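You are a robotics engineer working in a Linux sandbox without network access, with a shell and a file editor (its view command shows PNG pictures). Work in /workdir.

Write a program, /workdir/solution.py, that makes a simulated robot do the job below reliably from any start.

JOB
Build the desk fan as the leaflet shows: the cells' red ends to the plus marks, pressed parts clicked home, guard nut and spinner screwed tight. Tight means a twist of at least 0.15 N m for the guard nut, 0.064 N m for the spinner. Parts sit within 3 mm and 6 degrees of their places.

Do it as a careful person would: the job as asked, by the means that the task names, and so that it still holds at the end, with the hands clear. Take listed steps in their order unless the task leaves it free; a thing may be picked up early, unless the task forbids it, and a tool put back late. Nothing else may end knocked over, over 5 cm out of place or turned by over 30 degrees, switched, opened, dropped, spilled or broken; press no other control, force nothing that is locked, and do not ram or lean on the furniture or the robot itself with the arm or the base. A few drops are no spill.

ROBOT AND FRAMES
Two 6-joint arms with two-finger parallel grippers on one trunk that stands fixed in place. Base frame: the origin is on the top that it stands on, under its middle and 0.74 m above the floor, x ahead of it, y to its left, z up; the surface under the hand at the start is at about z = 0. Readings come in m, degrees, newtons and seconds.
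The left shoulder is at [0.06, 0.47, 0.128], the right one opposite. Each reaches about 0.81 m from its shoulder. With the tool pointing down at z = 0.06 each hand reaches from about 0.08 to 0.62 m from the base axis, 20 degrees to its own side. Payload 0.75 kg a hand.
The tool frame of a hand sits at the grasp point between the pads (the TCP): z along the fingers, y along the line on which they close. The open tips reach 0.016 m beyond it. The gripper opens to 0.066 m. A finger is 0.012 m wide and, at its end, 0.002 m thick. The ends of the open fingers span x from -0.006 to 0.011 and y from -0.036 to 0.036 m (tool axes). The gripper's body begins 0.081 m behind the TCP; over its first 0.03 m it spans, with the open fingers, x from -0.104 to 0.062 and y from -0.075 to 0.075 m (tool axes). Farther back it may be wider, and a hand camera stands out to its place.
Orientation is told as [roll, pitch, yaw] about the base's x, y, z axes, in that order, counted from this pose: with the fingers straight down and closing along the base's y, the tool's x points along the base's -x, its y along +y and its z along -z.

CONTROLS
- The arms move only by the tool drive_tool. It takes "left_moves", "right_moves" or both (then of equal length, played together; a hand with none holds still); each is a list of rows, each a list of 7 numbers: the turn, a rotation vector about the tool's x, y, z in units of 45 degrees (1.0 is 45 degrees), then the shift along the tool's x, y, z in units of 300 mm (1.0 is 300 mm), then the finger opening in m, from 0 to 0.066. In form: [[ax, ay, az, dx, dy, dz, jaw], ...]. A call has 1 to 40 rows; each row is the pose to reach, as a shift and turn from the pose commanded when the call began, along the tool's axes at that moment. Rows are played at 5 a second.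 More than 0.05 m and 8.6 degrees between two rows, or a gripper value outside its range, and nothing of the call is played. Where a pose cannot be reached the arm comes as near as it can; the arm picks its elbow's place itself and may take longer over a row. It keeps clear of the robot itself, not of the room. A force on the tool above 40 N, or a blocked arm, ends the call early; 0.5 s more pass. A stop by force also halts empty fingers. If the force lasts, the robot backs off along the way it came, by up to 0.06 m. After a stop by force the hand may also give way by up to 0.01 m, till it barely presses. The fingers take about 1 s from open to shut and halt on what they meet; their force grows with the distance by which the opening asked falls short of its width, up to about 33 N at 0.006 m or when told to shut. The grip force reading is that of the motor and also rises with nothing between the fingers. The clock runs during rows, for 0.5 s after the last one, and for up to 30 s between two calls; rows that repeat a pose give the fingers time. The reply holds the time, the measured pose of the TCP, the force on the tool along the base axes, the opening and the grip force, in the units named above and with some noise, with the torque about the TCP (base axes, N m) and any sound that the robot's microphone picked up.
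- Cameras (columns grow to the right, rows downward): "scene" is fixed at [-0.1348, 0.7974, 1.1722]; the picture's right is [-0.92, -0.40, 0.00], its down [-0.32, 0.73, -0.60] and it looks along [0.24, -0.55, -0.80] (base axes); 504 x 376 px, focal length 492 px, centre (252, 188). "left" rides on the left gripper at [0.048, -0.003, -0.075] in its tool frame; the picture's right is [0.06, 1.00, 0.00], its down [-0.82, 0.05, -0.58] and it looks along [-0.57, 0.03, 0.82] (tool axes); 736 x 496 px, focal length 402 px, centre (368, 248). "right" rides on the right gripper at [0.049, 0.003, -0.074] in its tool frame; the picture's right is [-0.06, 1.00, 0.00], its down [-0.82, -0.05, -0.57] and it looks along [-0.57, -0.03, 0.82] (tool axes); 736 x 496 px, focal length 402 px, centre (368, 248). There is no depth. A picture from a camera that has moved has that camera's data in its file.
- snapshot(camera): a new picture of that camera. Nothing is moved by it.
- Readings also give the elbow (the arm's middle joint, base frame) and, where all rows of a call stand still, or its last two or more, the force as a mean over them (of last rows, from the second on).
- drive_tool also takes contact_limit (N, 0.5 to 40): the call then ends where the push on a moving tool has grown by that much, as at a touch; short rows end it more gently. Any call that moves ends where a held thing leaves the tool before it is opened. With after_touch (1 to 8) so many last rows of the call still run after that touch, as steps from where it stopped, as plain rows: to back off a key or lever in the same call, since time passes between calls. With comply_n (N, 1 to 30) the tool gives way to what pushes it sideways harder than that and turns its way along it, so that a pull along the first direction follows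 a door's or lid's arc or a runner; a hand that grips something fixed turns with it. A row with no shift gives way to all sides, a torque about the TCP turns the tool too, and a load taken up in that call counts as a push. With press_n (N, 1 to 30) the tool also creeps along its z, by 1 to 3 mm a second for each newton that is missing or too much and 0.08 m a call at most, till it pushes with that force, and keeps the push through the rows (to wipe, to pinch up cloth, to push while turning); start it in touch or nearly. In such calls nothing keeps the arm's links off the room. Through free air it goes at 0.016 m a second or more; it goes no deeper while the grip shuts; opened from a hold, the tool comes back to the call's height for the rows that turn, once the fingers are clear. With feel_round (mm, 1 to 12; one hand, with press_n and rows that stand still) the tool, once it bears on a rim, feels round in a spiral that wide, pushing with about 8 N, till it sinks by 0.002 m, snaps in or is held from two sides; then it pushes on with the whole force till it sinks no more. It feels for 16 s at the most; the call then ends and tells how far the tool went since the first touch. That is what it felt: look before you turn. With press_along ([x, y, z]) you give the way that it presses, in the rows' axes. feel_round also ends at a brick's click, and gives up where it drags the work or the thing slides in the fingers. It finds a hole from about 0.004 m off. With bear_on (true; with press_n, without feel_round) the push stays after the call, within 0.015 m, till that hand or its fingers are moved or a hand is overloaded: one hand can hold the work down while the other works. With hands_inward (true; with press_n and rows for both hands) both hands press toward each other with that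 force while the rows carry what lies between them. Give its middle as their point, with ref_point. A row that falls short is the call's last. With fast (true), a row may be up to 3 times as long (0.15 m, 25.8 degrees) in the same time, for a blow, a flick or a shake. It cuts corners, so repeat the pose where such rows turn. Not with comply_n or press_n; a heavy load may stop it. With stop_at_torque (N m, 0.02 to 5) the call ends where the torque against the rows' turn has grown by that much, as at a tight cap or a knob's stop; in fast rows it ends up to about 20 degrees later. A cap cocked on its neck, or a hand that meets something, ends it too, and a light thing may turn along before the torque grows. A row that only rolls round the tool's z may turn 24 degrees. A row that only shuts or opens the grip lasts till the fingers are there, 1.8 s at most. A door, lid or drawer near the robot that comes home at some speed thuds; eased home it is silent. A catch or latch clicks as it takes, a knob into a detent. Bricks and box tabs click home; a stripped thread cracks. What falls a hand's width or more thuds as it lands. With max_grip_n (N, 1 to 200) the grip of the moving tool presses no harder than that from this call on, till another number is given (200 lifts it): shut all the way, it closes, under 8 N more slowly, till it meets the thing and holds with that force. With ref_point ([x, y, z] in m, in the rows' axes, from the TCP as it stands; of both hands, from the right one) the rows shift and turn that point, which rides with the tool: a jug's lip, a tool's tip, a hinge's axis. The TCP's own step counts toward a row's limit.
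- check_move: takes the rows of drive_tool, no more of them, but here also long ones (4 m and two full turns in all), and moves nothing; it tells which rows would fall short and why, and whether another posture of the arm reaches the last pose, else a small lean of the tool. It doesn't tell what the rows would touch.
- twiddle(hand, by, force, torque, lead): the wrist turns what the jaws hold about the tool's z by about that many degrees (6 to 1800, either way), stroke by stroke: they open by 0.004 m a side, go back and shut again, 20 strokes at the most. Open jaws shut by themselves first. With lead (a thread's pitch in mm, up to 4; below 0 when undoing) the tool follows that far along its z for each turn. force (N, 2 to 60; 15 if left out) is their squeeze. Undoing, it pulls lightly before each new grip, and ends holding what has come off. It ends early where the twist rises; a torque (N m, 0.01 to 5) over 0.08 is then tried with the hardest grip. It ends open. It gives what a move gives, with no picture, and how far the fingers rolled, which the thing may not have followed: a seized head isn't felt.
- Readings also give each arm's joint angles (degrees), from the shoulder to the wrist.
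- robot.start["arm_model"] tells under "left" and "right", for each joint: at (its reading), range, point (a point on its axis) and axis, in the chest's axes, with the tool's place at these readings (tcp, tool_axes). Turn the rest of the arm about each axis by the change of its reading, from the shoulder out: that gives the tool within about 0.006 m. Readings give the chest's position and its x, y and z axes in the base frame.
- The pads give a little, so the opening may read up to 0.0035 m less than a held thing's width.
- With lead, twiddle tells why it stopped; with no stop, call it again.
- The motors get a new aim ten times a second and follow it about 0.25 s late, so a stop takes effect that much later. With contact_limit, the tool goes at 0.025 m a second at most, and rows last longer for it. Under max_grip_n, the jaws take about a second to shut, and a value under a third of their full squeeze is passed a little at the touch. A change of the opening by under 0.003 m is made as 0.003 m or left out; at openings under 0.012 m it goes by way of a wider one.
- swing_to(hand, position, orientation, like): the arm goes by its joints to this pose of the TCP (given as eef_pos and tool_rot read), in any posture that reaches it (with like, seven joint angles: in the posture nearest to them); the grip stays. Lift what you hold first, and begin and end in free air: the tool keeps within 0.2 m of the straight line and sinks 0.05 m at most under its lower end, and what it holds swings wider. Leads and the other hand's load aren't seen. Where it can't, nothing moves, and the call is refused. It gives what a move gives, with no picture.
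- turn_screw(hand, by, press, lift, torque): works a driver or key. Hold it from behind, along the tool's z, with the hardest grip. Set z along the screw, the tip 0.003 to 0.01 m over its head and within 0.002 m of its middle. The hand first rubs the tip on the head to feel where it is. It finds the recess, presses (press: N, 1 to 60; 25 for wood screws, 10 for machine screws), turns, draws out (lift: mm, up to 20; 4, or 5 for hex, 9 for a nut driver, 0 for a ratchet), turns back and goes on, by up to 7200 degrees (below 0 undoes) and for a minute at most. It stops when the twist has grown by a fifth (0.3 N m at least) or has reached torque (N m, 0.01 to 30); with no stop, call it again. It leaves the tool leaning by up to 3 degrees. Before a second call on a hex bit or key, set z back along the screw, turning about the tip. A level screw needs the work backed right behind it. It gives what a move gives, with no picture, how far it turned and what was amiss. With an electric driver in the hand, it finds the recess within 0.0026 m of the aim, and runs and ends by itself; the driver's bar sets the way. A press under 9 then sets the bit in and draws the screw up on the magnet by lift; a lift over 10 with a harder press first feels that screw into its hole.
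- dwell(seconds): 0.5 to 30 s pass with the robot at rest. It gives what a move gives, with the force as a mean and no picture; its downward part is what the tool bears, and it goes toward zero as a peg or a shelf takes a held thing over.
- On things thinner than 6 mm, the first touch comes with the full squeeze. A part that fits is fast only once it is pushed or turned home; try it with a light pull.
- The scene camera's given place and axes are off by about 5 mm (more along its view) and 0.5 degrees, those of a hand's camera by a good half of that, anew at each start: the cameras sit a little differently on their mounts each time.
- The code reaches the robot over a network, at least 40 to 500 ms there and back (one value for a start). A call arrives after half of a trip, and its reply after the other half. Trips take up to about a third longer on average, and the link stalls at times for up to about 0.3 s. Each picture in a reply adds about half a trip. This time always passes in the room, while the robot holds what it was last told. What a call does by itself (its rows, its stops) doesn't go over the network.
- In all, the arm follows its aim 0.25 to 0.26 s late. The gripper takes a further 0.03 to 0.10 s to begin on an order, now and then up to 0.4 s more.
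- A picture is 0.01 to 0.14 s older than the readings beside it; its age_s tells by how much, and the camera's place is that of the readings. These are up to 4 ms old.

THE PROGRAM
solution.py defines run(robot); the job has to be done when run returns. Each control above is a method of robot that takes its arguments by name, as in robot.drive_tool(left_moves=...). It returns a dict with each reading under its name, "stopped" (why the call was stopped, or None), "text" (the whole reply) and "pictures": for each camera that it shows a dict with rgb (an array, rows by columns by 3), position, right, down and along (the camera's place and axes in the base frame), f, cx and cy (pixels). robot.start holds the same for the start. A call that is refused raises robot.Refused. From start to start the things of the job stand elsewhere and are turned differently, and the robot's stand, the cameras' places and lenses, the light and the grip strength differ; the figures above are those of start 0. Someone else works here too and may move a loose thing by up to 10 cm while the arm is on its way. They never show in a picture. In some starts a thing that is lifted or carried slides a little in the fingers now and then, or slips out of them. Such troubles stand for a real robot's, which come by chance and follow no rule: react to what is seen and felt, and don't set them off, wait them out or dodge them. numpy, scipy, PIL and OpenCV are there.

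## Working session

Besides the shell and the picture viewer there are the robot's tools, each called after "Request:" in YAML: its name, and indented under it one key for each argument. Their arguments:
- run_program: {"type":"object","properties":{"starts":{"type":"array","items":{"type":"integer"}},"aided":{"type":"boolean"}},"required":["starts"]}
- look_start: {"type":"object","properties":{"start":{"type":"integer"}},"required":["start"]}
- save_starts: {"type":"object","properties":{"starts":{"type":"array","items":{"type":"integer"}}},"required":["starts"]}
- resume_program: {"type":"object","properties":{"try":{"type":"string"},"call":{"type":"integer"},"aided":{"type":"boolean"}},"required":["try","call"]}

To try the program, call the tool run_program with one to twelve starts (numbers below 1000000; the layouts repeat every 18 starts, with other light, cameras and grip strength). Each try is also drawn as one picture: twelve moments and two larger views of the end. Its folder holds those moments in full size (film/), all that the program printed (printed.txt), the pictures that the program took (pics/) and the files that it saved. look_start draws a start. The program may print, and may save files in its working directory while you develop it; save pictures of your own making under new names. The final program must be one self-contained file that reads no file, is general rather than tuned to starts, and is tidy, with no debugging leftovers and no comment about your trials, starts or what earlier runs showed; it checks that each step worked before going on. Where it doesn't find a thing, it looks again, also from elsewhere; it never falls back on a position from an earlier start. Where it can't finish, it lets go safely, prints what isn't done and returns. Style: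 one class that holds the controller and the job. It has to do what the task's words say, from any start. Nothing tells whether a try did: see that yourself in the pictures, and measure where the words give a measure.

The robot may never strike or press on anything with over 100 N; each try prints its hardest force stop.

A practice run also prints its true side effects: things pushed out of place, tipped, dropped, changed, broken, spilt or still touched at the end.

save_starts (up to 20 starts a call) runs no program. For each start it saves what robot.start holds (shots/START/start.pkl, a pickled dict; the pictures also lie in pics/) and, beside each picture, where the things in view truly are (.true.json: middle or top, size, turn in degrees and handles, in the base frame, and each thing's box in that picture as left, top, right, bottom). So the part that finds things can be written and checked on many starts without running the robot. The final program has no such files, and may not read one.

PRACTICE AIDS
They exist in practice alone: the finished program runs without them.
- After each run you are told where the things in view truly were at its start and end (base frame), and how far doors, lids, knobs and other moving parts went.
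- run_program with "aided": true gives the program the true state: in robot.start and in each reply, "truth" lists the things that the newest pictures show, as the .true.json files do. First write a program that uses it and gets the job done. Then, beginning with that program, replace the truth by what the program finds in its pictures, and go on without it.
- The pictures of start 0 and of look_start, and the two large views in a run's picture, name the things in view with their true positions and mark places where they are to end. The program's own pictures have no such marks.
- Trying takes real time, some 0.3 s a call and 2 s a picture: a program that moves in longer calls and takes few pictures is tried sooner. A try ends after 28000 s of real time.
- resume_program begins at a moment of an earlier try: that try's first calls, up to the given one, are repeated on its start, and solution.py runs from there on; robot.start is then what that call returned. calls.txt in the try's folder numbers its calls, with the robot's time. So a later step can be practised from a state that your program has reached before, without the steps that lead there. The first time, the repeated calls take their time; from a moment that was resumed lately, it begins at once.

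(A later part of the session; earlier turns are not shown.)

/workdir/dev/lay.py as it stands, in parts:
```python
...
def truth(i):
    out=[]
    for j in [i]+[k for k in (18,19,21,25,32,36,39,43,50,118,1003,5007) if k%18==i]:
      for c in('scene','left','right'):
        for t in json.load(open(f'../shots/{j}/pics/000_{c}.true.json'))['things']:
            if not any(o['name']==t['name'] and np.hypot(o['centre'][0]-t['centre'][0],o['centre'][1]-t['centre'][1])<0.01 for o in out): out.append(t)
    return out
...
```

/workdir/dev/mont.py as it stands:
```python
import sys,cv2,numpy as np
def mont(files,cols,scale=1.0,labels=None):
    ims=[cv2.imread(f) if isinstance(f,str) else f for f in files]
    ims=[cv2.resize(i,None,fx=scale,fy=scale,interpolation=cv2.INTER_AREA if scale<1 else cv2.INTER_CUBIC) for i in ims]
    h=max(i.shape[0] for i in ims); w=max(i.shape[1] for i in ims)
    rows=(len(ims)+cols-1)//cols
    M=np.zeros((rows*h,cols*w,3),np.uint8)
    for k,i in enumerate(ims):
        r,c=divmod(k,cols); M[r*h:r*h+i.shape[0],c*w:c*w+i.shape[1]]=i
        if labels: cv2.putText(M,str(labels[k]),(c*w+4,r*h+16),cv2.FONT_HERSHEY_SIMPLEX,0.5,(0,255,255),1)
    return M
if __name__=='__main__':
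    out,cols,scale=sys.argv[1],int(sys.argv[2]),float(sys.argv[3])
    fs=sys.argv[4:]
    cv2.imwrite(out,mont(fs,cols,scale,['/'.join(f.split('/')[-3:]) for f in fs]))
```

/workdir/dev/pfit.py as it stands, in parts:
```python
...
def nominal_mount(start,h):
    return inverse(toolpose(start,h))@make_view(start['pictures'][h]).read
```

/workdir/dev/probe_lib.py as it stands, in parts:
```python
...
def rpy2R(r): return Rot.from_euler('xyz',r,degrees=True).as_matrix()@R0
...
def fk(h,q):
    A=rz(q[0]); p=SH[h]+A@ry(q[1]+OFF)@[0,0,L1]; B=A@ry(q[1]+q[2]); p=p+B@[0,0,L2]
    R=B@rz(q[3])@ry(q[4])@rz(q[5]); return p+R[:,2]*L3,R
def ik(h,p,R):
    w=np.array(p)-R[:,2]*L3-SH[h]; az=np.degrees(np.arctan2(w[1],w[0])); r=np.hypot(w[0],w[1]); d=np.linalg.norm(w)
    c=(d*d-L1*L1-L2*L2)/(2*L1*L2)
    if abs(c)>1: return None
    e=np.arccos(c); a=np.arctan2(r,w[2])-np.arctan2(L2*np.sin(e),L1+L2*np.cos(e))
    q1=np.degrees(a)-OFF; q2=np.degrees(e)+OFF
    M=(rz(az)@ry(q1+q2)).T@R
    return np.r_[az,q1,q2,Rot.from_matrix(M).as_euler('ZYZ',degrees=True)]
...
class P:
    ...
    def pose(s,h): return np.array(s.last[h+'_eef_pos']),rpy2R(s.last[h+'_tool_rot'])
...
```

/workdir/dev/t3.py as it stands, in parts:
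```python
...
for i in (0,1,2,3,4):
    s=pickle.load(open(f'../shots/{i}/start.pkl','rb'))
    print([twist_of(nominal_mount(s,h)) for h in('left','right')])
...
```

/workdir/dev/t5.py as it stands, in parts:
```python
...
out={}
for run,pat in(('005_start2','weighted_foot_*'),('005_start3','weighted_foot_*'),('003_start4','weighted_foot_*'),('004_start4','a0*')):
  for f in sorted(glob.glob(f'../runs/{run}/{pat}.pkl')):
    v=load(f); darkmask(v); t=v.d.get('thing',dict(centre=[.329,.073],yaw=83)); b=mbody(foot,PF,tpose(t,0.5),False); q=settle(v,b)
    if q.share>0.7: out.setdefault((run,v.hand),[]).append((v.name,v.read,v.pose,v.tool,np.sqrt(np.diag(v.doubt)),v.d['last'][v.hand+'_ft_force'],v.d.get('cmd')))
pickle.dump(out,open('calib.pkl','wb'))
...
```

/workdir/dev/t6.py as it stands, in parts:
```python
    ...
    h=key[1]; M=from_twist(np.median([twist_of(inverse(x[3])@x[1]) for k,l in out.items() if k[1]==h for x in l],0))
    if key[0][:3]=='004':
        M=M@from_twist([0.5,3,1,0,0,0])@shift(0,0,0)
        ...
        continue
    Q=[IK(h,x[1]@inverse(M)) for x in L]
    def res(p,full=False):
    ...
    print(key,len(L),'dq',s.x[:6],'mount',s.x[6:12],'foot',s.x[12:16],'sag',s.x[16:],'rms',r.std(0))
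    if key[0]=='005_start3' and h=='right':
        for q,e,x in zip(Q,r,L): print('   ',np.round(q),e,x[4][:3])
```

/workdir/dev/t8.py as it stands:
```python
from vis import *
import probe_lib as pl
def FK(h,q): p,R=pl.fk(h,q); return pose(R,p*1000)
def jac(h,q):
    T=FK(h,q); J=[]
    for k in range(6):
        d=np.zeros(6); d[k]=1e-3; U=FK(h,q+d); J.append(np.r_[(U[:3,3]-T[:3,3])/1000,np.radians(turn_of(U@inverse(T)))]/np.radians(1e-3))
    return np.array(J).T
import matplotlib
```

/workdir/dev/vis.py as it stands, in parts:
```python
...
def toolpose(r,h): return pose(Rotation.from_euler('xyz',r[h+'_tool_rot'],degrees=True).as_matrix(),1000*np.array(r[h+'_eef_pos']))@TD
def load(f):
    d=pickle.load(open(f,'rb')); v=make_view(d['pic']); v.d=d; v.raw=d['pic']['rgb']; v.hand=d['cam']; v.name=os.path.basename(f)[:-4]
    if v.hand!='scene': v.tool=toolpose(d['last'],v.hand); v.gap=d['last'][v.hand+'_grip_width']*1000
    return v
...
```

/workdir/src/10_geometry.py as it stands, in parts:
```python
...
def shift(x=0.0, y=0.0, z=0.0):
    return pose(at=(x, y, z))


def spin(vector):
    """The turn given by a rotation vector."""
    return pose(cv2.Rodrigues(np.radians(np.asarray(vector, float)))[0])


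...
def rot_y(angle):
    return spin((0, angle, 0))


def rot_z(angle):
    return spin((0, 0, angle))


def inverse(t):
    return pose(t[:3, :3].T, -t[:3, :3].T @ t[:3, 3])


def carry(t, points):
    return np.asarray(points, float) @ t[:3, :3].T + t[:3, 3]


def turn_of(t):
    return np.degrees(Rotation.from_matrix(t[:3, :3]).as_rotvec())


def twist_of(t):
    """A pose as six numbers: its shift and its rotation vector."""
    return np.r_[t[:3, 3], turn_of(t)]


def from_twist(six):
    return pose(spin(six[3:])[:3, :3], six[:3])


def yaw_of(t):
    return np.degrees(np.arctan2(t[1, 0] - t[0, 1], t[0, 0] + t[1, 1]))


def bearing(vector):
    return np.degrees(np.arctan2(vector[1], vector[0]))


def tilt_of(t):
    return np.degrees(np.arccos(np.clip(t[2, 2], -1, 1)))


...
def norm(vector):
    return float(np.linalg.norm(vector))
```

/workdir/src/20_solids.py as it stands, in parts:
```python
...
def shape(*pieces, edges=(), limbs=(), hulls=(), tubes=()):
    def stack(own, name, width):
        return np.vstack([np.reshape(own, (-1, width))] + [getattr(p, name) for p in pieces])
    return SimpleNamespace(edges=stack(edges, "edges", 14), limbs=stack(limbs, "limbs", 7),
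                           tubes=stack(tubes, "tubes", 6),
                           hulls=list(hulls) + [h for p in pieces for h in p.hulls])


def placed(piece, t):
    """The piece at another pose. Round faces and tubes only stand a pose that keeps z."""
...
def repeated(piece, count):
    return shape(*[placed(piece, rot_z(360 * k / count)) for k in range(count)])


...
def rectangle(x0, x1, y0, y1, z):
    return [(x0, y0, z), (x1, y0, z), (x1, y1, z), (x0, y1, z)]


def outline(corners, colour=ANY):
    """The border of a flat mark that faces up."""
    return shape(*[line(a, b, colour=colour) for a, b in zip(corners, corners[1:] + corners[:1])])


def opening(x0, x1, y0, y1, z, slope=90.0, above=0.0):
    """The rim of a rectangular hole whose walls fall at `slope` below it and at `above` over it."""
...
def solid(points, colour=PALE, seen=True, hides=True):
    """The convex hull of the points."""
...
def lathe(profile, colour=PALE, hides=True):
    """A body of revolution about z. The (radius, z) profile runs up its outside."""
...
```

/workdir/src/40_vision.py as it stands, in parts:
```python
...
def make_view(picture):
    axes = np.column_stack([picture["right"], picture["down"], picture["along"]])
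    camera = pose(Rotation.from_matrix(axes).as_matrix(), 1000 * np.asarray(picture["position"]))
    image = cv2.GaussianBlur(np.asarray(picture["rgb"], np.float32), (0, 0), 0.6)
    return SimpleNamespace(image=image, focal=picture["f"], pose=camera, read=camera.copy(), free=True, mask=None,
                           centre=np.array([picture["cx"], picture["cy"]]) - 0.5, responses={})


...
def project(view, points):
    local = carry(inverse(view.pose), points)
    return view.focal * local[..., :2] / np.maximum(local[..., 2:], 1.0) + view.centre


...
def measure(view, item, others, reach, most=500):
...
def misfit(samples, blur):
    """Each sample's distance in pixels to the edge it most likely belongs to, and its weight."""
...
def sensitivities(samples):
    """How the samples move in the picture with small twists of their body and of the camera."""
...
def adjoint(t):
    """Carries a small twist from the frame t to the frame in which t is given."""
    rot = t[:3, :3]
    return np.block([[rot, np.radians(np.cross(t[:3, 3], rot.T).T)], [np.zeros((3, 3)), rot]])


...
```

View /workdir/dev/m1.png

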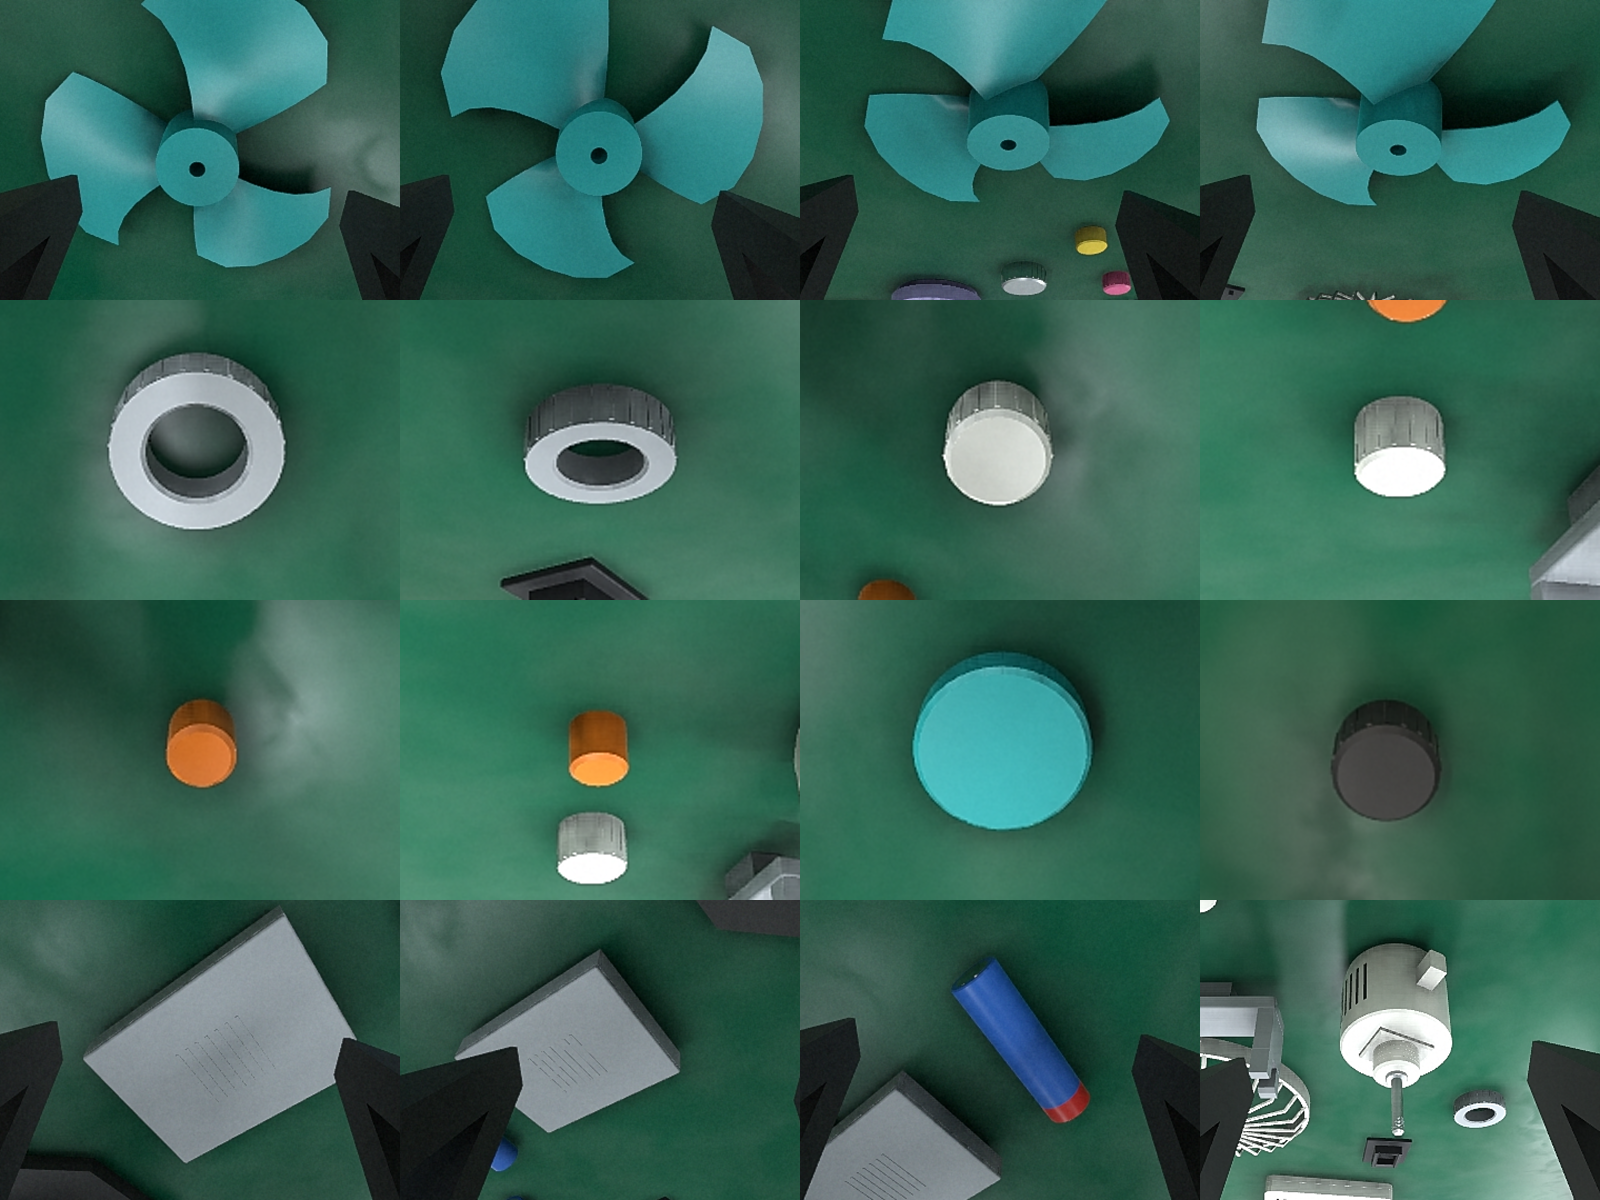

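```bash
cd /workdir/dev; python - <<'EOF'
import os; os.chdir('/workdir/dev')
exec(open('t8.py').read().replace('import matplotlib',''))
L=pickle.load(open(f'../runs/004_start4/log.pkl','rb'))
h='left'
for i,e in enumerate(L):
    r=e['read']
    if e['h']!=h or i<123: continue
    qc=pl.ik(h,*e['cmd'][-1]); T=toolpose(r,h); qm=pl.ik(h,T[:3,3]/1000,T[:3,:3]); A=rot_z(-qm[0])[:3,:3]
    print(i,'%.1f'%r['clock'],'zc %.1f'%(e['cmd'][-1][0][2]*1000),'q',qm[[1,2,4]],'e',(qc-qm)[[1,2,4]],'F',np.round(A@r[h+'_ft_force'],1),np.round(A@r[h+'_moment'],2),np.round(A@(T[:3,3]-[319,88,0]),1),e['kw'] or '',(r['stopped'] or '')[:20])
for i in (0,1,5,9,13,118,1003,5007):
    s=pickle.load(open(f'../shots/{i}/start.pkl','rb'))
    for h in('left','right'):
        a=s[h+'_joint angles']; T=toolpose(s,h); q=pl.ik(h,T[:3,3]/1000,T[:3,:3])
        print(i,h,q-[-a[0] if h=='left' else a[0],a[1],a[3],a[4],a[5],-a[6] if h=='left' else a[6]],twist_of(inverse(T)@make_view(s['pictures'][h]).read))
print(s['pictures']['left']['position'],s['pictures']['left']['along'])
EOF
```

```text
123 137.9 zc 65.0 q [30.8  77.85 72.37] e [-0.25 -0.68 -0.09] F [-8.6  0.1  1.1] [ 0.08  0.38 -0.08] [ 26.5 -48.3  59.5]  
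124 139.5 zc 15.0 q [31.43 77.4  72.49] e [ 2.82  3.54 -7.68] F [-5.  -0.5 -2.1] [ 0.09 -0.15 -0.08] [ 27.6 -48.5  56.4] {'contact_limit': 4} stopped in row 1 (le
0 left [-0.03 -0.08  0.02 -0.01 -0.01 -0.13] [ 46.83  -3.07 -74.2  -28.07 -26.43  83.68]
0 right [-0.   -0.06 -0.03 -0.04 -0.02  0.09] [ 48.58   2.88 -72.87 -26.79 -28.52  90.16]
1 left [-0.07 -0.04 -0.06  0.02  0.06 -0.07] [ 47.85  -2.59 -74.62 -27.96 -26.51  83.59]
1 right [ 0.04 -0.01 -0.03 -0.   -0.03  0.04] [ 48.35   2.82 -74.49 -26.8  -28.54  90.19]
5 left [-0.06 -0.09  0.22  0.07 -0.13 -0.04] [ 46.82  -2.69 -74.21 -28.09 -26.38  83.61]
5 right [ 0.03  0.02  0.07 -0.13 -0.11  0.11] [ 46.88   3.06 -74.58 -26.87 -28.46  90.2 ]
9 left [ 0.    0.08 -0.12  0.05  0.1   0.02] [ 47.89  -2.57 -74.69 -28.08 -26.4   83.52]
9 right [ 0.01 -0.05  0.04 -0.    0.    0.01] [ 48.04   3.49 -74.4  -26.88 -28.49  90.19]
13 left [ 0.03 -0.05  0.08  0.04 -0.09 -0.06] [ 47.05  -2.96 -74.44 -28.17 -26.47  83.64]
13 right [-0.   -0.06 -0.01 -0.06 -0.08  0.02] [ 46.98   3.09 -74.43 -26.93 -28.51  90.18]
118 left [-0.03 -0.02  0.06  0.06 -0.01 -0.12] [ 47.42  -3.42 -74.61 -27.9  -26.54  83.78]
118 right [-0.05  0.03 -0.03 -0.02 -0.06  0.05] [ 47.32   2.23 -74.49 -26.72 -28.63  90.31]
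1003 left [-0.06 -0.02  0.02  0.13 -0.02 -0.13] [ 47.12  -3.06 -74.62 -27.97 -26.42  83.58]
1003 right [ 0.04  0.05 -0.01 -0.06 -0.08  0.06] [ 47.18   2.19 -74.62 -26.83 -28.52  90.1 ]
5007 left [-0.03  0.04 -0.02  0.08 -0.   -0.12] [ 47.32  -3.12 -74.31 -28.08 -26.55  83.76]
5007 right [ 0.   -0.02 -0.02  0.02  0.02  0.02] [ 47.07   2.34 -74.33 -26.89 -28.58  90.36]
[0.27 0.16 0.32] [ 0.57  0.04 -0.82]
```

```bash
cd /workdir/dev; python - <<'EOF'
import os; os.chdir('/workdir/dev')
exec(open('t8.py').read().replace('import matplotlib',''))
for run,pat in(('005_start2','*_left_*'),('005_start3','*_left_*'),('005_start3','*_right_*'),('004_start4','a*')):
    V=[load(f) for f in sorted(glob.glob(f'../runs/{run}/{pat}.pkl'))]
    A=np.array([twist_of(inverse(v.tool)@v.read) for v in V]); print(run,len(V),np.median(A,0),1.48*np.median(np.abs(A-np.median(A,0)),0))
v=V[3]; print({k:(x if k!='rgb' else 0) for k,x in v.d['pic'].items()}); np.set_printoptions(precision=7); print(v.d['pic']['position'],v.d['pic']['along'])
EOF
tail -30 ../runs/004_start4/printed.txt | cut -c1-250
```

```text
005_start2 28 [ 47.79  -3.06 -74.47 -28.07 -26.44  83.55] [0.53 0.38 0.15 0.07 0.08 0.04]
005_start3 25 [ 47.54  -3.18 -74.31 -28.03 -26.46  83.59] [0.49 0.5  0.2  0.07 0.07 0.05]
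005_start3 15 [ 47.99   2.57 -74.33 -26.81 -28.57  90.2 ] [0.59 0.61 0.38 0.06 0.11 0.05]
004_start4 95 [ 47.16  -2.66 -74.6  -28.04 -26.43  83.56] [0.16 0.14 0.15 0.02 0.04 0.04]
{'position': array([0.29, 0.13, 0.17]), 'right': array([ 0.78,  0.62, -0.  ]), 'down': array([ 0.51, -0.64,  0.57]), 'along': array([ 0.36, -0.45, -0.82]), 'f': 401.7, 'cx': 368.0, 'cy': 248.0, 'age_s': 0.1, 'rgb': 0}
[0.2902 0.1268 0.175 ] [ 0.3571 -0.4485 -0.8194]
{'press_n': 8} t 144.7 [0.2898, 0.0395, 0.0335] [0.1, 0.5, -55.0] [1.7, -3.4, 18.4] None []
{'press_n': 15} t 147.2 [0.2898, 0.0395, 0.0335] [0.1, 0.4, -55.0] [1.6, -1.5, 17.9] None []
{'press_n': 25} t 149.8 [0.2898, 0.0396, 0.0334] [0.1, -0.1, -55.0] [-0.8, 5.5, 27.4] None []
{'press_n': 3} t 152.4 [0.2896, 0.0398, 0.0336] [0.1, 0.3, -55.1] [-4.2, 10.6, 11.3] None []
{} t 153.9 [0.2896, 0.0398, 0.0336] [0.1, 0.3, -55.1] [-4.9, 10.6, 11.0] None []
{} t 155.3 [0.2896, 0.0398, 0.0336] [0.1, 0.3, -55.1] [-5.8, 11.5, 5.1] None []
{} t 156.6 [0.2894, 0.0398, 0.0337] [0.2, 0.5, -55.0] [-5.7, 13.4, 0.0] None []
{} t 158.0 [0.2888, 0.0404, 0.0338] [0.2, 0.8, -55.1] [-5.7, 11.8, -0.2] None []
{} t 159.3 [0.2884, 0.0409, 0.0339] [0.2, 1.1, -55.1] [-1.9, 4.7, -0.7] None []
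{} t 160.7 [0.2878, 0.0415, 0.0347] [0.3, 1.4, -55.1] [-5.1, 10.0, -1.7] None []
{} t 162.0 [0.2881, 0.0411, 0.0371] [0.3, 1.5, -55.1] [-4.8, 9.2, -2.5] None []
{} t 163.4 [0.2877, 0.0417, 0.0375] [0.3, 1.7, -55.1] [-3.0, 6.7, -2.9] None []
{} t 164.8 [0.2875, 0.0418, 0.039] [0.3, 2.0, -55.1] [-3.4, 8.0, -4.2] None []
{} t 166.2 [0.2876, 0.0416, 0.0393] [0.3, 1.9, -55.1] [-0.4, 1.4, -0.8] None []
{} t 167.5 [0.2881, 0.0404, 0.0391] [0.3, 1.5, -55.1] [3.5, -7.5, 2.7] None []
{} t 168.9 [0.2885, 0.0403, 0.0383] [0.3, 1.3, -55.1] [3.7, -7.3, 3.1] None []
{} t 170.3 [0.289, 0.0395, 0.0369] [0.2, 0.9, -55.1] [2.5, -4.6, 4.2] None []
{} t 171.7 [0.2891, 0.0392, 0.0356] [0.2, 0.7, -55.1] [1.5, -3.4, 3.5] None []
{} t 173.0 [0.2894, 0.0387, 0.0345] [0.2, 0.6, -55.1] [0.6, -1.9, 5.3] None []
{} t 174.4 [0.2894, 0.039, 0.0335] [0.2, 0.6, -55.1] [-0.5, 1.1, 10.2] None []
{} t 175.7 [0.2894, 0.039, 0.0334] [0.2, 0.6, -55.1] [-0.3, -2.2, 16.0] None []
{} t 177.1 [0.2894, 0.039, 0.0334] [0.2, 0.3, -55.1] [0.8, -2.9, 19.2] None []
{} t 178.5 [0.2894, 0.0391, 0.0334] [0.1, 0.1, -55.1] [0.2, 0.2, 22.5] None []
{} t 179.8 [0.2894, 0.0391, 0.0334] [0.1, 0.0, -55.1] [-0.8, 1.9, 25.1] None []
{} t 181.2 [0.2894, 0.0391, 0.0333] [0.1, -0.1, -55.1] [-1.3, 4.7, 29.6] None []
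{} t 182.6 [0.2895, 0.0391, 0.0333] [0.1, -0.2, -55.1] [-3.0, 6.0, 32.0] None []
{} t 183.9 [0.2895, 0.0391, 0.0333] [0.1, -0.3, -55.1] [-2.5, 7.5, 35.3] None []
{} t 185.3 [0.2895, 0.0391, 0.0333] [0.1, -0.6, -55.1] [-3.3, 6.8, 38.0] None []
{} t 186.6 [0.2902, 0.0384, 0.0338] [0.0, -0.9, -55.0] [0.9, -1.8, 1.7] stopped in row 2 (left hand): the force on the tool passed its limit at 45 N (the readings are from after the stop); the commanded pose is now the measured one ['stops so far: 1,
{} t 188.0 [0.2877, 0.0439, 0.0599] [0.2, 0.8, -55.1] [-0.8, -0.1, -7.0] None ['stops so far: 1, the hardest at 45 N']
```

```bash
cd /workdir/dev; sed -e 's/Q=\[IK(h,x\[1\]@inverse(M)) for x in L\]/Q=[IK(h,x[3]) for x in L]/' -e "s/if key\[0\]\[:3\]=='004':/if key[0][:3]=='004':\n        continue/" -e "s/if key\[0\]=='005_start3' and h=='right':/if 0:/" t6.py > t9.py; python t9.py; sed -i 's/Q=\[IK(h,x\[3\]) for x in L\]/Q=[IK(h,x[1]@inverse(M)) for x in L]/' t9.py; python t9.py; python - <<'EOF'
import os; os.chdir('/workdir/dev')
exec(open('t8.py').read().replace('import matplotlib',''))
q=np.array([-62,31,90,0,60,0.]); q=pl.ik('left',np.array([.2894,.039,.0334]),pl.rpy2R([0,0,-55])); J=jac('left',q); K=np.diag([43,265,227,10.4,37,10.4])
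dq=np.linalg.solve(J,[0,0,-.03,0,0,0]); C=J@np.linalg.inv(K)@J.T
F=np.linalg.solve(C[:3,:3],[0,0,-.03]); print(np.degrees(dq),F,np.degrees(C[3:,:3]@F))
EOF
```

```text
('005_start2', 'left') 17 dq [-0.71  0.11  0.16  1.51 -0.96 -3.47] mount [ 0.62 -0.39  2.12  0.16 -0.11 -0.13] foot [ 0.    0.07  0.05 -0.14] sag [-0.06  0.07  0.13] rms [0.33 0.33 0.19 0.08 0.06 0.05]
('005_start2', 'right') 18 dq [-1.24 -0.29  0.36  2.37  1.07 -0.4 ] mount [-0.49  3.09  3.14 -0.03 -0.08 -0.06] foot [ 0.06  0.35  0.17 -0.21] sag [ 0.06 -0.16  0.12] rms [0.32 0.29 0.49 0.11 0.08 0.08]
('005_start3', 'left') 20 dq [-0.28 -0.64  0.59 -1.81 -2.5   1.92] mount [-1.95 -0.45  2.35  0.23 -0.04  0.03] foot [ 0.29 -1.49  0.17 -1.11] sag [ 0.08  0.19 -0.09] rms [0.48 0.95 0.66 0.11 0.08 0.07]
('005_start3', 'right') 10 dq [ 2.78  1.15 -0.72 -6.52 -1.67  1.43] mount [-1.43  3.6   0.77  0.34 -0.07 -0.  ] foot [ 0.01 -0.14  0.    0.41] sag [ 0.06  0.37 -0.14] rms [1.92 0.61 1.36 0.24 0.71 0.05]
('003_start4', 'left') 10 dq [ 0.55  0.55 -0.36  0.26  2.39  0.75] mount [ 0.98 -1.63 -4.99  0.1  -0.12 -0.08] foot [-0.08  0.02  0.01  0.9 ] sag [-0.2  -0.55  0.17] rms [0.24 0.2  0.35 0.16 0.07 0.07]
('005_start2', 'left') 17 dq [-0.66  0.14  0.04  1.54 -0.84 -3.44] mount [ 0.79 -0.28  2.34  0.19 -0.12 -0.14] foot [-0.    0.07  0.02 -0.1 ] sag [-0.06  0.11  0.09] rms [0.33 0.32 0.17 0.07 0.06 0.02]
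('005_start2', 'right') 18 dq [-1.3  -0.29  0.27  2.41  1.09 -0.37] mount [-0.4   2.5   3.41  0.   -0.07 -0.05] foot [ 0.03  0.22  0.11 -0.26] sag [ 0.07 -0.17  0.04] rms [0.3  0.33 0.54 0.11 0.09 0.07]
('005_start3', 'left') 20 dq [-0.3  -0.57  0.48 -1.77 -2.35  1.87] mount [-1.69 -0.27  2.61  0.26 -0.05  0.02] foot [ 0.3  -2.24  0.13 -1.11] sag [ 0.04  0.18 -0.11] rms [0.49 0.9  0.71 0.11 0.08 0.04]
('005_start3', 'right') 10 dq [ 2.81  1.19 -0.75 -6.48 -1.67  1.46] mount [-1.37  3.2   0.84  0.41 -0.07 -0.  ] foot [-0.03 -0.32 -0.05  0.41] sag [ 0.04  0.27 -0.13] rms [1.91 0.64 1.31 0.26 0.73 0.09]
('003_start4', 'left') 10 dq [ 0.52  0.44 -0.34  0.28  2.42  0.73] mount [ 1.07 -1.69 -4.27  0.13 -0.14 -0.09] foot [-0.08  0.01  0.01  0.9 ] sag [-0.19 -0.52  0.21] rms [0.21 0.17 0.3  0.14 0.06 0.08]
[ 0.    2.32  2.11  0.   -4.44  0.  ] [  4.9   -9.22 -28.97] [0.71 0.38 0.  ]
```

```bash
cd /workdir
cat > src/30_parts.py <<'EOF'
# ---------------------------------------------------------------- the kit
# Each part's frame has its origin under its middle and z up, as it stands on the mat and in the fan.

def rounded(half_x, half_y, corner, z):
    return [(sx * (half_x - corner + corner * np.cos(a)), sy * (half_y - corner + corner * np.sin(a)), z)
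            for sx in (1, -1) for sy in (1, -1) for a in np.linspace(0, np.pi / 2, 6)]


def trimmed(piece, keep):
    """The piece with only those edge samples for which keep(x, y, z) holds."""
    piece.edges = piece.edges[keep(*piece.edges[:, :3].T)]
    return piece


def post(*steps, colour=PALE, base=0.0):
    """Round steps of (radius, top), one upon the other."""
    profile = [(0, base)]
    for radius, top in steps:
        profile += [(radius, profile[-1][1]), (radius, top)]
    return lathe(profile + [(0, profile[-1][1])], colour)


def ring(inner, outer, z0, z1, colour=PALE):
    return lathe([(inner, z0 + 1), (inner, z0), (outer, z0), (outer, z1), (inner, z1), (inner, z0 + 1)], colour)


def puck(radius, height, chamfer, colour):
    return lathe([(0, 0), (radius, 0), (radius, height - chamfer), (radius - chamfer, height), (0, height)], colour)


def foot_shape():
    plate = solid(rounded(62, 68, 10.3, 0.5) + rounded(62, 68, 10.3, 18), hides=False)
    walls = [box(*b, 0, 18, seen=False) for b in
             ((-62, -37.8, -58, 58), (37.8, 62, -58, 58), (-52, 52, -68, -57.3), (-52, 52, -2.6, 68))]
    marks = [outline(rectangle(x0, x1, y - half, y + half, 7.1))
             for y in (-43.45, -16.45) for x0, x1, half in ((2.6, 21.3, 6.9), (-17.9, -6.9, 1.05))]
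    socket = shape(box(-16.2, 16.2, -12.2, 12.2, 18, 31.9, hides=False), opening(-11.2, 11.2, -7.2, 7.2, 30.4, 90, 50),
                   repeated(shape(box(11.2, 16.2, -12.2, 12.2, 18, 31, seen=False),
                                  box(-16.2, 16.2, 7.2, 12.2, 18, 31, seen=False)), 2))
    return shape(plate, *walls, opening(-37.8, 37.8, -57.3, -2.6, 18), *marks, placed(socket, shift(0, 33)),
                 placed(post((2.8, 27), base=18, colour=ANY), shift(48, 54)))


def cell_shape():
    def barrel(x0, x1, colour):
        angles = np.linspace(0, 2 * np.pi, 28, endpoint=False)
        return solid([(x, 9.1 * np.cos(a), 9.1 + 9.1 * np.sin(a)) for x in (x0, x1) for a in angles], colour)
    red = barrel(23.5, 32, RED)
    red.edges[red.edges[:, 0] < 23.51, 13] = ANY
    return shape(trimmed(barrel(-32.5, 23.5, BLUE), lambda x, y, z: x < 23.49), red)


def yoke_shape():
    prongs = [trimmed(box(26.7, 34.6, *sorted((4.2 * s, 10.8 * s)), 44, 57), lambda x, y, z: z > 44.01) for s in (1, -1)]
    arm = trimmed(box(26.7, 34.6, -10.8, 10.8, 20, 44),
                  lambda x, y, z: ((z < 43.99) | (np.abs(y) < 4.2)) & ((z > 20.01) | (x < 26.71)))
    bar = trimmed(box(-34.6, 34.6, -10.8, 10.8, 13.3, 20), lambda x, y, z: (z < 19.99) | (np.abs(x) < 26.7))
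    return shape(box(-10.9, 10.9, -6.8, 6.8, 0, 13.3), bar, repeated(shape(arm, *prongs), 2))


def pod_shape():
    return shape(lathe([(0, 0), (23.5, 0), (26, 6.4), (26, 41), (25, 42), (0, 42)]),
                 repeated(box(25.5, 37, -4, 4, 17.5, 26), 2), box(-11, 11, -14, 14, 42, 45),
                 post((10.7, 56.5), base=45), post((2.5, 87.5), base=56.5, colour=ANY))


def back_guard_shape():
    ear = shape(trimmed(box(65.5, 85, -9, 9, 27.8, 32), lambda x, y, z: x > 66),
                placed(post((3.3, 37), (2.5, 44.5), base=32), shift(77)))
    return shape(ring(62.8, 66, 16, 32), lathe([(15, 0), (26.7, 0), (26.7, 3), (15, 3)]),
                 opening(-11.25, 11.25, -14.25, 14.25, 3), repeated(ear, 2))


def front_guard_shape():
    return shape(ring(62.9, 66, 0, 12), post((18.9, 35.5), (4.7, 41), base=24.3),
                 repeated(placed(ring(3.8, 8.5, 0, 4), shift(77)), 2))


def propeller_shape():
    return shape(lathe([(2.7, 19), (2.7, 0), (13.5, 0), (13.5, 20), (2.7, 20), (2.7, 1)], TEAL))


def block(half_x, half_y, top, corner=0.0, at=(0, 0)):
    """A bound of something, for keeping clear of it: an upright prism with round corners."""
    return [*at, half_x, half_y, corner, top]


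def disc(radius, top, at=(0, 0)):
    return block(radius, radius, top, radius, at)


def grip(width, z, yaw=0.0, at=(0, 0), centred=False):
    """A way to hold a part: how wide it is there, and where the middle of the finger tips lies."""
    tips = shift(*at, z) @ rot_z(yaw) @ DOWN
    return SimpleNamespace(width=width, tips=tips @ shift(PAD_X if centred else 0))


def grips(width, z, yaws, **more):
    return [grip(width, z, yaw, **more) for yaw in yaws]


def kind(piece, colour, blocks, period, holds, seats=(), entry=0.0, push=0.0):
    """What is known of a kind of part.

    period: the turn after which it looks the same (0 if round); seats: its poses in the foot's frame;
    entry: how far over its seat it first meets the fan; push: the force in N that takes it home."""
    return SimpleNamespace(shape=piece, colour=colour, blocks=np.array(blocks, float), period=period, grips=holds,
                           seats=seats, entry=entry, push=push, height=max(b[5] for b in blocks))


DOWN = np.diag([-1.0, 1.0, -1.0, 1.0])
PAD_X, TIP_Z = 3.0, 17.0
ALL_ROUND = range(0, 360, 20)
AXIS = shift(0, 33)
KIT = {
    "foot": kind(foot_shape(), PALE, [block(62, 68, 18, 10), block(17, 13, 34, at=(0, 33)), disc(4, 28, (48, 54))], 360,
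                 grips(24.4, 21, (0, 180), at=(0, 33))),
    "cell": kind(cell_shape(), BLUE, [block(33, 9.2, 18)], 360, grips(18.2, 7, (0, 180)),
                 [shift(0, -43.45, 8), shift(0, -16.45, 8)], 10, 20),
    "lid": kind(box(-40, 40, -29.5, 29.5, 6, 19), PALE, [block(40, 29.5, 19)], 180, grips(59, 10, (0, 180)),
                [shift(0, -30, 12)], 7, 20),
    "knob": kind(puck(11, 14, 1, DARK), DARK, [disc(11, 14)], 0, grips(22, 6, ALL_ROUND),
                 [shift(48, 54, 18.5)], 10, 20),
    "yoke": kind(yoke_shape(), PALE, [block(35, 11, 59)], 180, grips(21.6, 15, (0, 180)),
                 [AXIS @ shift(z=18)], 16, 20),
    "pod": kind(pod_shape(), PALE, [disc(26, 45), block(37, 4, 27), disc(11, 88)], 180, grips(52, 28, (0, 180)),
                [AXIS @ shift(z=45)], 15, 20),
    "back guard": kind(back_guard_shape(), PALE, [disc(66, 32), block(85, 9, 45)], 180,
                       [grip(3.2, 20, yaw, (0, y)) for yaw in (0, 180) for y in (-64.4, 64.4)],
                       [AXIS @ shift(z=87)], 15, 0),
    "nut": kind(ring(11, 19, 0, 11), PALE, [disc(19, 11)], 0, grips(38, 4, ALL_ROUND, centred=True),
                [AXIS @ shift(z=90)], 12, 0),
    "propeller": kind(propeller_shape(), TEAL, [disc(58, 20)], 120, grips(27, 15, range(0, 360, 60)),
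                      [AXIS @ shift(z=103)], 31, 0),
    "spinner": kind(puck(11, 16, 1, PALE), PALE, [disc(11, 16)], 0, grips(22, 6, ALL_ROUND, centred=True),
                    [AXIS @ shift(z=123)], 11, 0),
    "front guard": kind(front_guard_shape(), PALE, [disc(66, 30), disc(19, 42), block(86, 9, 5)], 180,
                        grips(37.8, 30, ALL_ROUND), [AXIS @ shift(z=119)], 14, 0),
    "clip": kind(puck(7.5, 14, 1, ORANGE), ORANGE, [disc(7.5, 14)], 0, grips(15, 6, ALL_ROUND),
                 [AXIS @ shift(77, 0, 123), AXIS @ shift(-77, 0, 123)], 10, 15),
    "cap": kind(puck(19, 10, 1, TEAL), TEAL, [disc(19, 10)], 0, grips(38, 3.5, ALL_ROUND),
                [AXIS @ shift(z=154.5)], 7, 15),
}


EOF
cat > src/50_arm.py <<'EOF'
# ---------------------------------------------------------------- arms
# Joints: waist, shoulder, elbow, forearm roll, wrist pitch, wrist roll.

SHOULDERS = {"left": np.array([60.0, 470.0, 128.0]), "right": np.array([60.0, -470.0, 128.0])}
UPPER_ARM, FOREARM, WRIST, KINK = 305.85, 300.0, 199.8, 11.22
JOINT_RANGE = np.array([[-170, -98, 26, -70, 18, -165], [170, 66, 170, 70, 122, 165]])
STIFFNESS = np.array([43, 265, 227, 10.4, 37, 10.4])  # N m per radian
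PLAY = np.array([[-0.2, -1.3, -0.55, -0.5, -0.25, -0.3], [0.2, 0.8, 0.25, 0.5, 0.35, 0.3]])
STILL = np.array([0.015, 0.02, 0.03, 0.04, 0.04, 0.15])
WIDEST = 66.0

# Balls (x, y, z, radius) that fill a shut finger and the rest of the hand, in the tool's frame.
FINGER_BALLS = np.array([(-1, 1, 16, 1.2), (7, 1, 16, 1.2), (-2.5, 3, 9, 2.5), (7.5, 3, 9, 2.5), (-4, 5.5, -1, 4.5),
                         (8, 5.5, -1, 4.5), (-7, 9, -14, 6.5), (9, 9, -14, 6.5), (-10, 13, -31, 9.5),
                         (10, 13, -31, 9.5), (-12, 15, -55, 15), (17, 15, -55, 15)])
HAND_BALLS = np.array([(0, -55, -103, 24), (0, -20, -103, 24), (0, 20, -103, 24), (0, 55, -103, 24), (42, 0, -92, 24),
                       (42, 0, -125, 26), (-45, 0, -115, 30), (-80, 0, -118, 30), (0, 0, -145, 45), (0, 0, -200, 45)])


def joint_frames(hand, q):
    """For each joint a frame on its axis, and last the tool's frame."""
    frames = [shift(*SHOULDERS[hand]) @ rot_z(q[0])]
    for link in (rot_y(q[1] + KINK), shift(z=UPPER_ARM) @ rot_y(q[2] - KINK), shift(z=FOREARM) @ rot_z(q[3]),
                 rot_y(q[4]), rot_z(q[5]), shift(z=WRIST)):
        frames.append(frames[-1] @ link)
    return frames


def forward(hand, q):
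    return joint_frames(hand, q)[-1]


def joint_twists(hand, q, frame):
    """How a frame that rides on the tool moves, in its own axes, per degree of each joint."""
    return np.column_stack([adjoint(inverse(frame) @ at)[:, 3 + axis]
                            for at, axis in zip(joint_frames(hand, q), (2, 1, 1, 2, 1, 2))])


def solve(hand, tool):
    """The joints that give the tool this pose; a pose beyond reach gets a straight arm."""
    wrist = carry(tool, (0, 0, -WRIST)) - SHOULDERS[hand]
    bend = np.arccos(np.clip((wrist @ wrist - UPPER_ARM ** 2 - FOREARM ** 2) / (2 * UPPER_ARM * FOREARM), -1, 1))
    lift = (np.arctan2(np.hypot(*wrist[:2]), wrist[2])
            - np.arctan2(FOREARM * np.sin(bend), UPPER_ARM + FOREARM * np.cos(bend)))
    rest = inverse(rot_z(bearing(wrist)) @ rot_y(np.degrees(lift + bend))) @ tool
    return np.r_[bearing(wrist), np.degrees(lift) - KINK, np.degrees(bend) + KINK, bearing(rest[:2, 2]),
                 tilt_of(rest), bearing((-rest[2, 0], rest[2, 1]))]


def slack(hand, tool):
    """By how many degrees the nearest joint stays within its range; below zero the pose is out of reach."""
    q = solve(hand, tool)
    from_base = np.hypot(*(tool[:2, 3] - SHOULDERS[hand][:2]))
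    return min((q - JOINT_RANGE[0]).min(), (JOINT_RANGE[1] - q).min(), (from_base - 125) / 3)


def straight(hand, start, end, count):
    """Joints along the tool's straight way from one pose to another."""
    turn = turn_of(inverse(start) @ end)
    return [solve(hand, pose((start @ spin(k * turn))[:3, :3], start[:3, 3] + k * (end[:3, 3] - start[:3, 3])))
            for k in np.linspace(0, 1, count + 1)]


def paced(hand, path, speed):
    """The path's points for one row after the other: about `speed` mm apart, and easing in and out."""
    path = np.array(path)
    steps = np.abs(np.diff(path, axis=0))
    tools = [forward(hand, q) for q in path]
    moves = np.array([twist_of(inverse(a) @ b) for a, b in zip(tools, tools[1:])])
    cost = np.maximum(np.linalg.norm(moves[:, :3], axis=1) / speed,
                      np.maximum(np.linalg.norm(moves[:, 3:], axis=1), steps.max(1)) / 7.5)
    marks = np.r_[0, np.cumsum(cost + 1e-6)]
    count = int(np.ceil(marks[-1])) + (2 if marks[-1] > 2 else 0)
    rates = np.minimum(np.minimum(np.arange(1, count + 1), np.arange(count, 0, -1)) / 3, 1)
    return [np.array([np.interp(m, marks, joint) for joint in path.T]) for m in np.cumsum(rates) / rates.sum() * marks[-1]]


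def hand_balls(gap):
    finger = FINGER_BALLS + (0, gap / 2, 0, 0)
    return np.vstack([finger, finger * (1, -1, 1, 1), HAND_BALLS])


def finger_corners(gap, side, z):
    """The corners of a finger's cross-section at a place along the tool."""
    share = (TIP_Z - z) / 46
    return rectangle(PAD_X - 5 - 16.1 * share, PAD_X + 5 + 9.5 * share,
                     side * (gap / 2 + 4.5 * share), side * (gap / 2 + 1.8 + 19.8 * share), z)


def fingers_shape(gap):
    fingers = [solid(finger_corners(gap, s, TIP_Z) + finger_corners(gap, s, -29), DARK) for s in (1, -1)]
    both = trimmed(shape(*fingers), lambda x, y, z: z > -19)
    both.edges[:, 12] = 0
    return both


def finger_mask(view, tool, gap):
    """The pixels that the fingers hide."""
    mask = np.zeros(view.image.shape[:2], np.uint8)
    for s in (1, -1):
        root = [c for z in (-43, -70) for c in rectangle(-26, 32, s * (gap / 2 + 5), s * (gap / 2 + 27), z)]
        for corners in (finger_corners(gap, s, TIP_Z) + finger_corners(gap, s, -43), finger_corners(gap, s, -32) + root):
            pixels = np.clip(project(view, carry(tool, corners)), -5000, 5000)
            cv2.fillConvexPoly(mask, cv2.convexHull(np.round(pixels).astype(np.int32)), 1)
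    return cv2.dilate(mask, np.ones((9, 9)))


def distances(blocks, t, points):
    """How far each point is from the nearest of the blocks, which stand at the pose t."""
    local = carry(inverse(t), points)[:, None]
    beyond = np.abs(local[..., :2] - blocks[:, :2]) - blocks[:, 2:4] + blocks[:, 4:5]
    flat = np.linalg.norm(np.maximum(beyond, 0), axis=2) + np.minimum(beyond.max(2), 0) - blocks[:, 4]
    beyond = np.stack([flat, local[..., 2] - blocks[:, 5]], -1)
    return (np.linalg.norm(np.maximum(beyond, 0), axis=2) + np.minimum(beyond.max(2), 0)).min(1)


def rim_points(blocks, step=12.0):
    """Points round the outline of the blocks, at their base."""
    points = []
    for x, y, half_x, half_y, corner, _ in blocks:
        angles = np.linspace(0, 2 * np.pi, 4 * int(np.ceil(max(half_x, half_y) * 1.6 / step)), endpoint=False)
        outward = np.c_[np.cos(angles), np.sin(angles)]
        square = np.clip(outward * 1.42, -1, 1) * (half_x - corner, half_y - corner)
        points.append(np.c_[(x, y) + square + corner * outward, 0 * angles])
    return np.vstack(points)


# ---------------------------------------------------------------- calibration
# The joints read a little off and the cameras sit a little off. Both are constant, so they follow
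# from sightings of things that stand still on the mat, and of the fingers.

OFFSET_SIGMAS = np.r_[1.5, 1.0, 1.0, 3.5, 3.5, 3.5, 4, 4, 4, 0.35, 0.35, 0.35]
SIGHT_SIGMAS = np.array([0.35, 0.35, 0.35, 0.08, 0.08, 0.08])


def sighting(view, item, others, spot):
    """What the view tells of the body's pose as seen from the camera. `spot` stands for the body's place."""
    samples = measure(view, item, others, 2.5)
    gaps, weights = misfit(samples, 0.8)
    slopes = sensitivities(samples)[0] * np.sqrt(weights / 2.5)[:, None]
    known, pull = slopes.T @ slopes, slopes.T @ (gaps * np.sqrt(weights / 2.5))
    relative = inverse(view.pose) @ item.pose
    blur = SIGHT_SIGMAS * (0.2 if spot is None else 1) + (0, 0, 0.3 * relative[2, 3] / np.ptp(samples.pixels, axis=0).max(), 0, 0, 0)
    spread = adjoint(inverse(relative)) * blur
    soften = np.linalg.inv(np.eye(6) + known @ spread @ spread.T)
    return SimpleNamespace(arm=view.arm, joints=view.joints, relative=relative, known=soften @ known, pull=soften @ pull,
                           spot=spot)


def camera_of(arm, joints):
    return forward(arm.name, joints + arm.offsets[:6]) @ arm.mount @ from_twist(arm.offsets[6:])


def calibrate(arms, sightings):
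    """Sets the arms' offsets and the spots' poses so that they explain the sightings."""
    spots = list({id(s.spot): s.spot for s in sightings if s.spot is not None}.values())
    start = {id(node): 12 * k for k, node in enumerate(arms)}
    start.update({id(spot): 12 * len(arms) + 6 * k for k, spot in enumerate(spots)})
    size = 12 * len(arms) + 6 * len(spots)
    for tolerance in (3000, 300, 60, 20, 20):
        matrix, vector = np.zeros((size, size)), np.zeros(size)

        def add(index, slopes, known, pull):
            matrix[np.ix_(index, index)] += slopes.T @ known @ slopes
            vector[index] += slopes.T @ pull

        for arm in arms:
            add(start[id(arm)] + np.arange(12), np.eye(12), np.diag(OFFSET_SIGMAS ** -2), -arm.offsets / OFFSET_SIGMAS ** 2)
        for spot in spots:
            firm = np.array([100, 100, 0.3, 0.1, 0.1, 30]) ** -2.0
            upright = twist_of(inverse(spot.pose) @ shift(*spot.pose[:2, 3]) @ rot_z(yaw_of(spot.pose)))
            add(start[id(spot)] + np.arange(6), np.eye(6), np.diag(firm), firm * upright)
        for s in sightings:
            joints, camera = s.joints + s.arm.offsets[:6], camera_of(s.arm, s.joints)
            index = start[id(s.arm)] + np.arange(12)
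            slopes = -np.c_[joint_twists(s.arm.name, joints, camera @ s.relative), adjoint(inverse(s.relative))]
            if s.spot is None:
                where, slopes[:, :6] = forward(s.arm.name, joints), 0
            else:
                where, index, slopes = s.spot.pose, np.r_[index, start[id(s.spot)] + np.arange(6)], np.c_[slopes, np.eye(6)]
            miss = twist_of(inverse(camera @ s.relative) @ where)
            s.misfit = miss @ s.known @ miss
            trust = 1 / (1 + s.misfit / tolerance)
            add(index, slopes, trust * s.known, trust * (s.pull - s.known @ miss))
        doubt = np.linalg.inv(matrix)
        change = doubt @ vector
        for arm in arms:
            own = slice(start[id(arm)], start[id(arm)] + 12)
            arm.offsets, arm.doubt = arm.offsets + change[own], doubt[own, own]
        for spot in spots:
            spot.pose = spot.pose @ from_twist(change[start[id(spot)]:][:6])


EOF
cd dev; python - <<'EOF'
from vis import *
q=np.array([-40,20,80,5,70,30.]); T=forward('left',q); print(solve('left',T))
import probe_lib as pl; print(pl.fk('left',q)[0]*1000,T[:3,3])
F=T@from_twist([10,20,30,5,6,7]); J=joint_twists('left',q,F)
for k in range(6):
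    d=np.zeros(6); d[k]=.01; print(np.abs(twist_of(inverse(F)@forward('left',q+d)@inverse(T)@F)/.01-J[:,k]).max())
t=time.time(); [solve('left',T) for _ in range(1000)]; print(time.time()-t); t=time.time(); [forward('left',q) for _ in range(1000)]; print(time.time()-t)
print({k:len(v.shape.edges) for k,v in KIT.items()})
EOF
```

```text
[-40.  20.  80.   5.  70.  30.]
[444.95 168.35 141.4 ] [444.95 168.35 141.4 ]
0.0005561819706745297
0.0005949473670088384
0.00043848650429012537
0.0003201930811546627
0.00034649005684339595
2.83394277217075e-05
0.06402873992919922
0.08792781829833984
{'foot': 2212, 'cell': 1960, 'lid': 608, 'knob': 200, 'yoke': 1080, 'pod': 1222, 'back guard': 2430, 'nut': 376, 'propeller': 200, 'spinner': 200, 'front guard': 2216, 'clip': 134, 'cap': 351}
```

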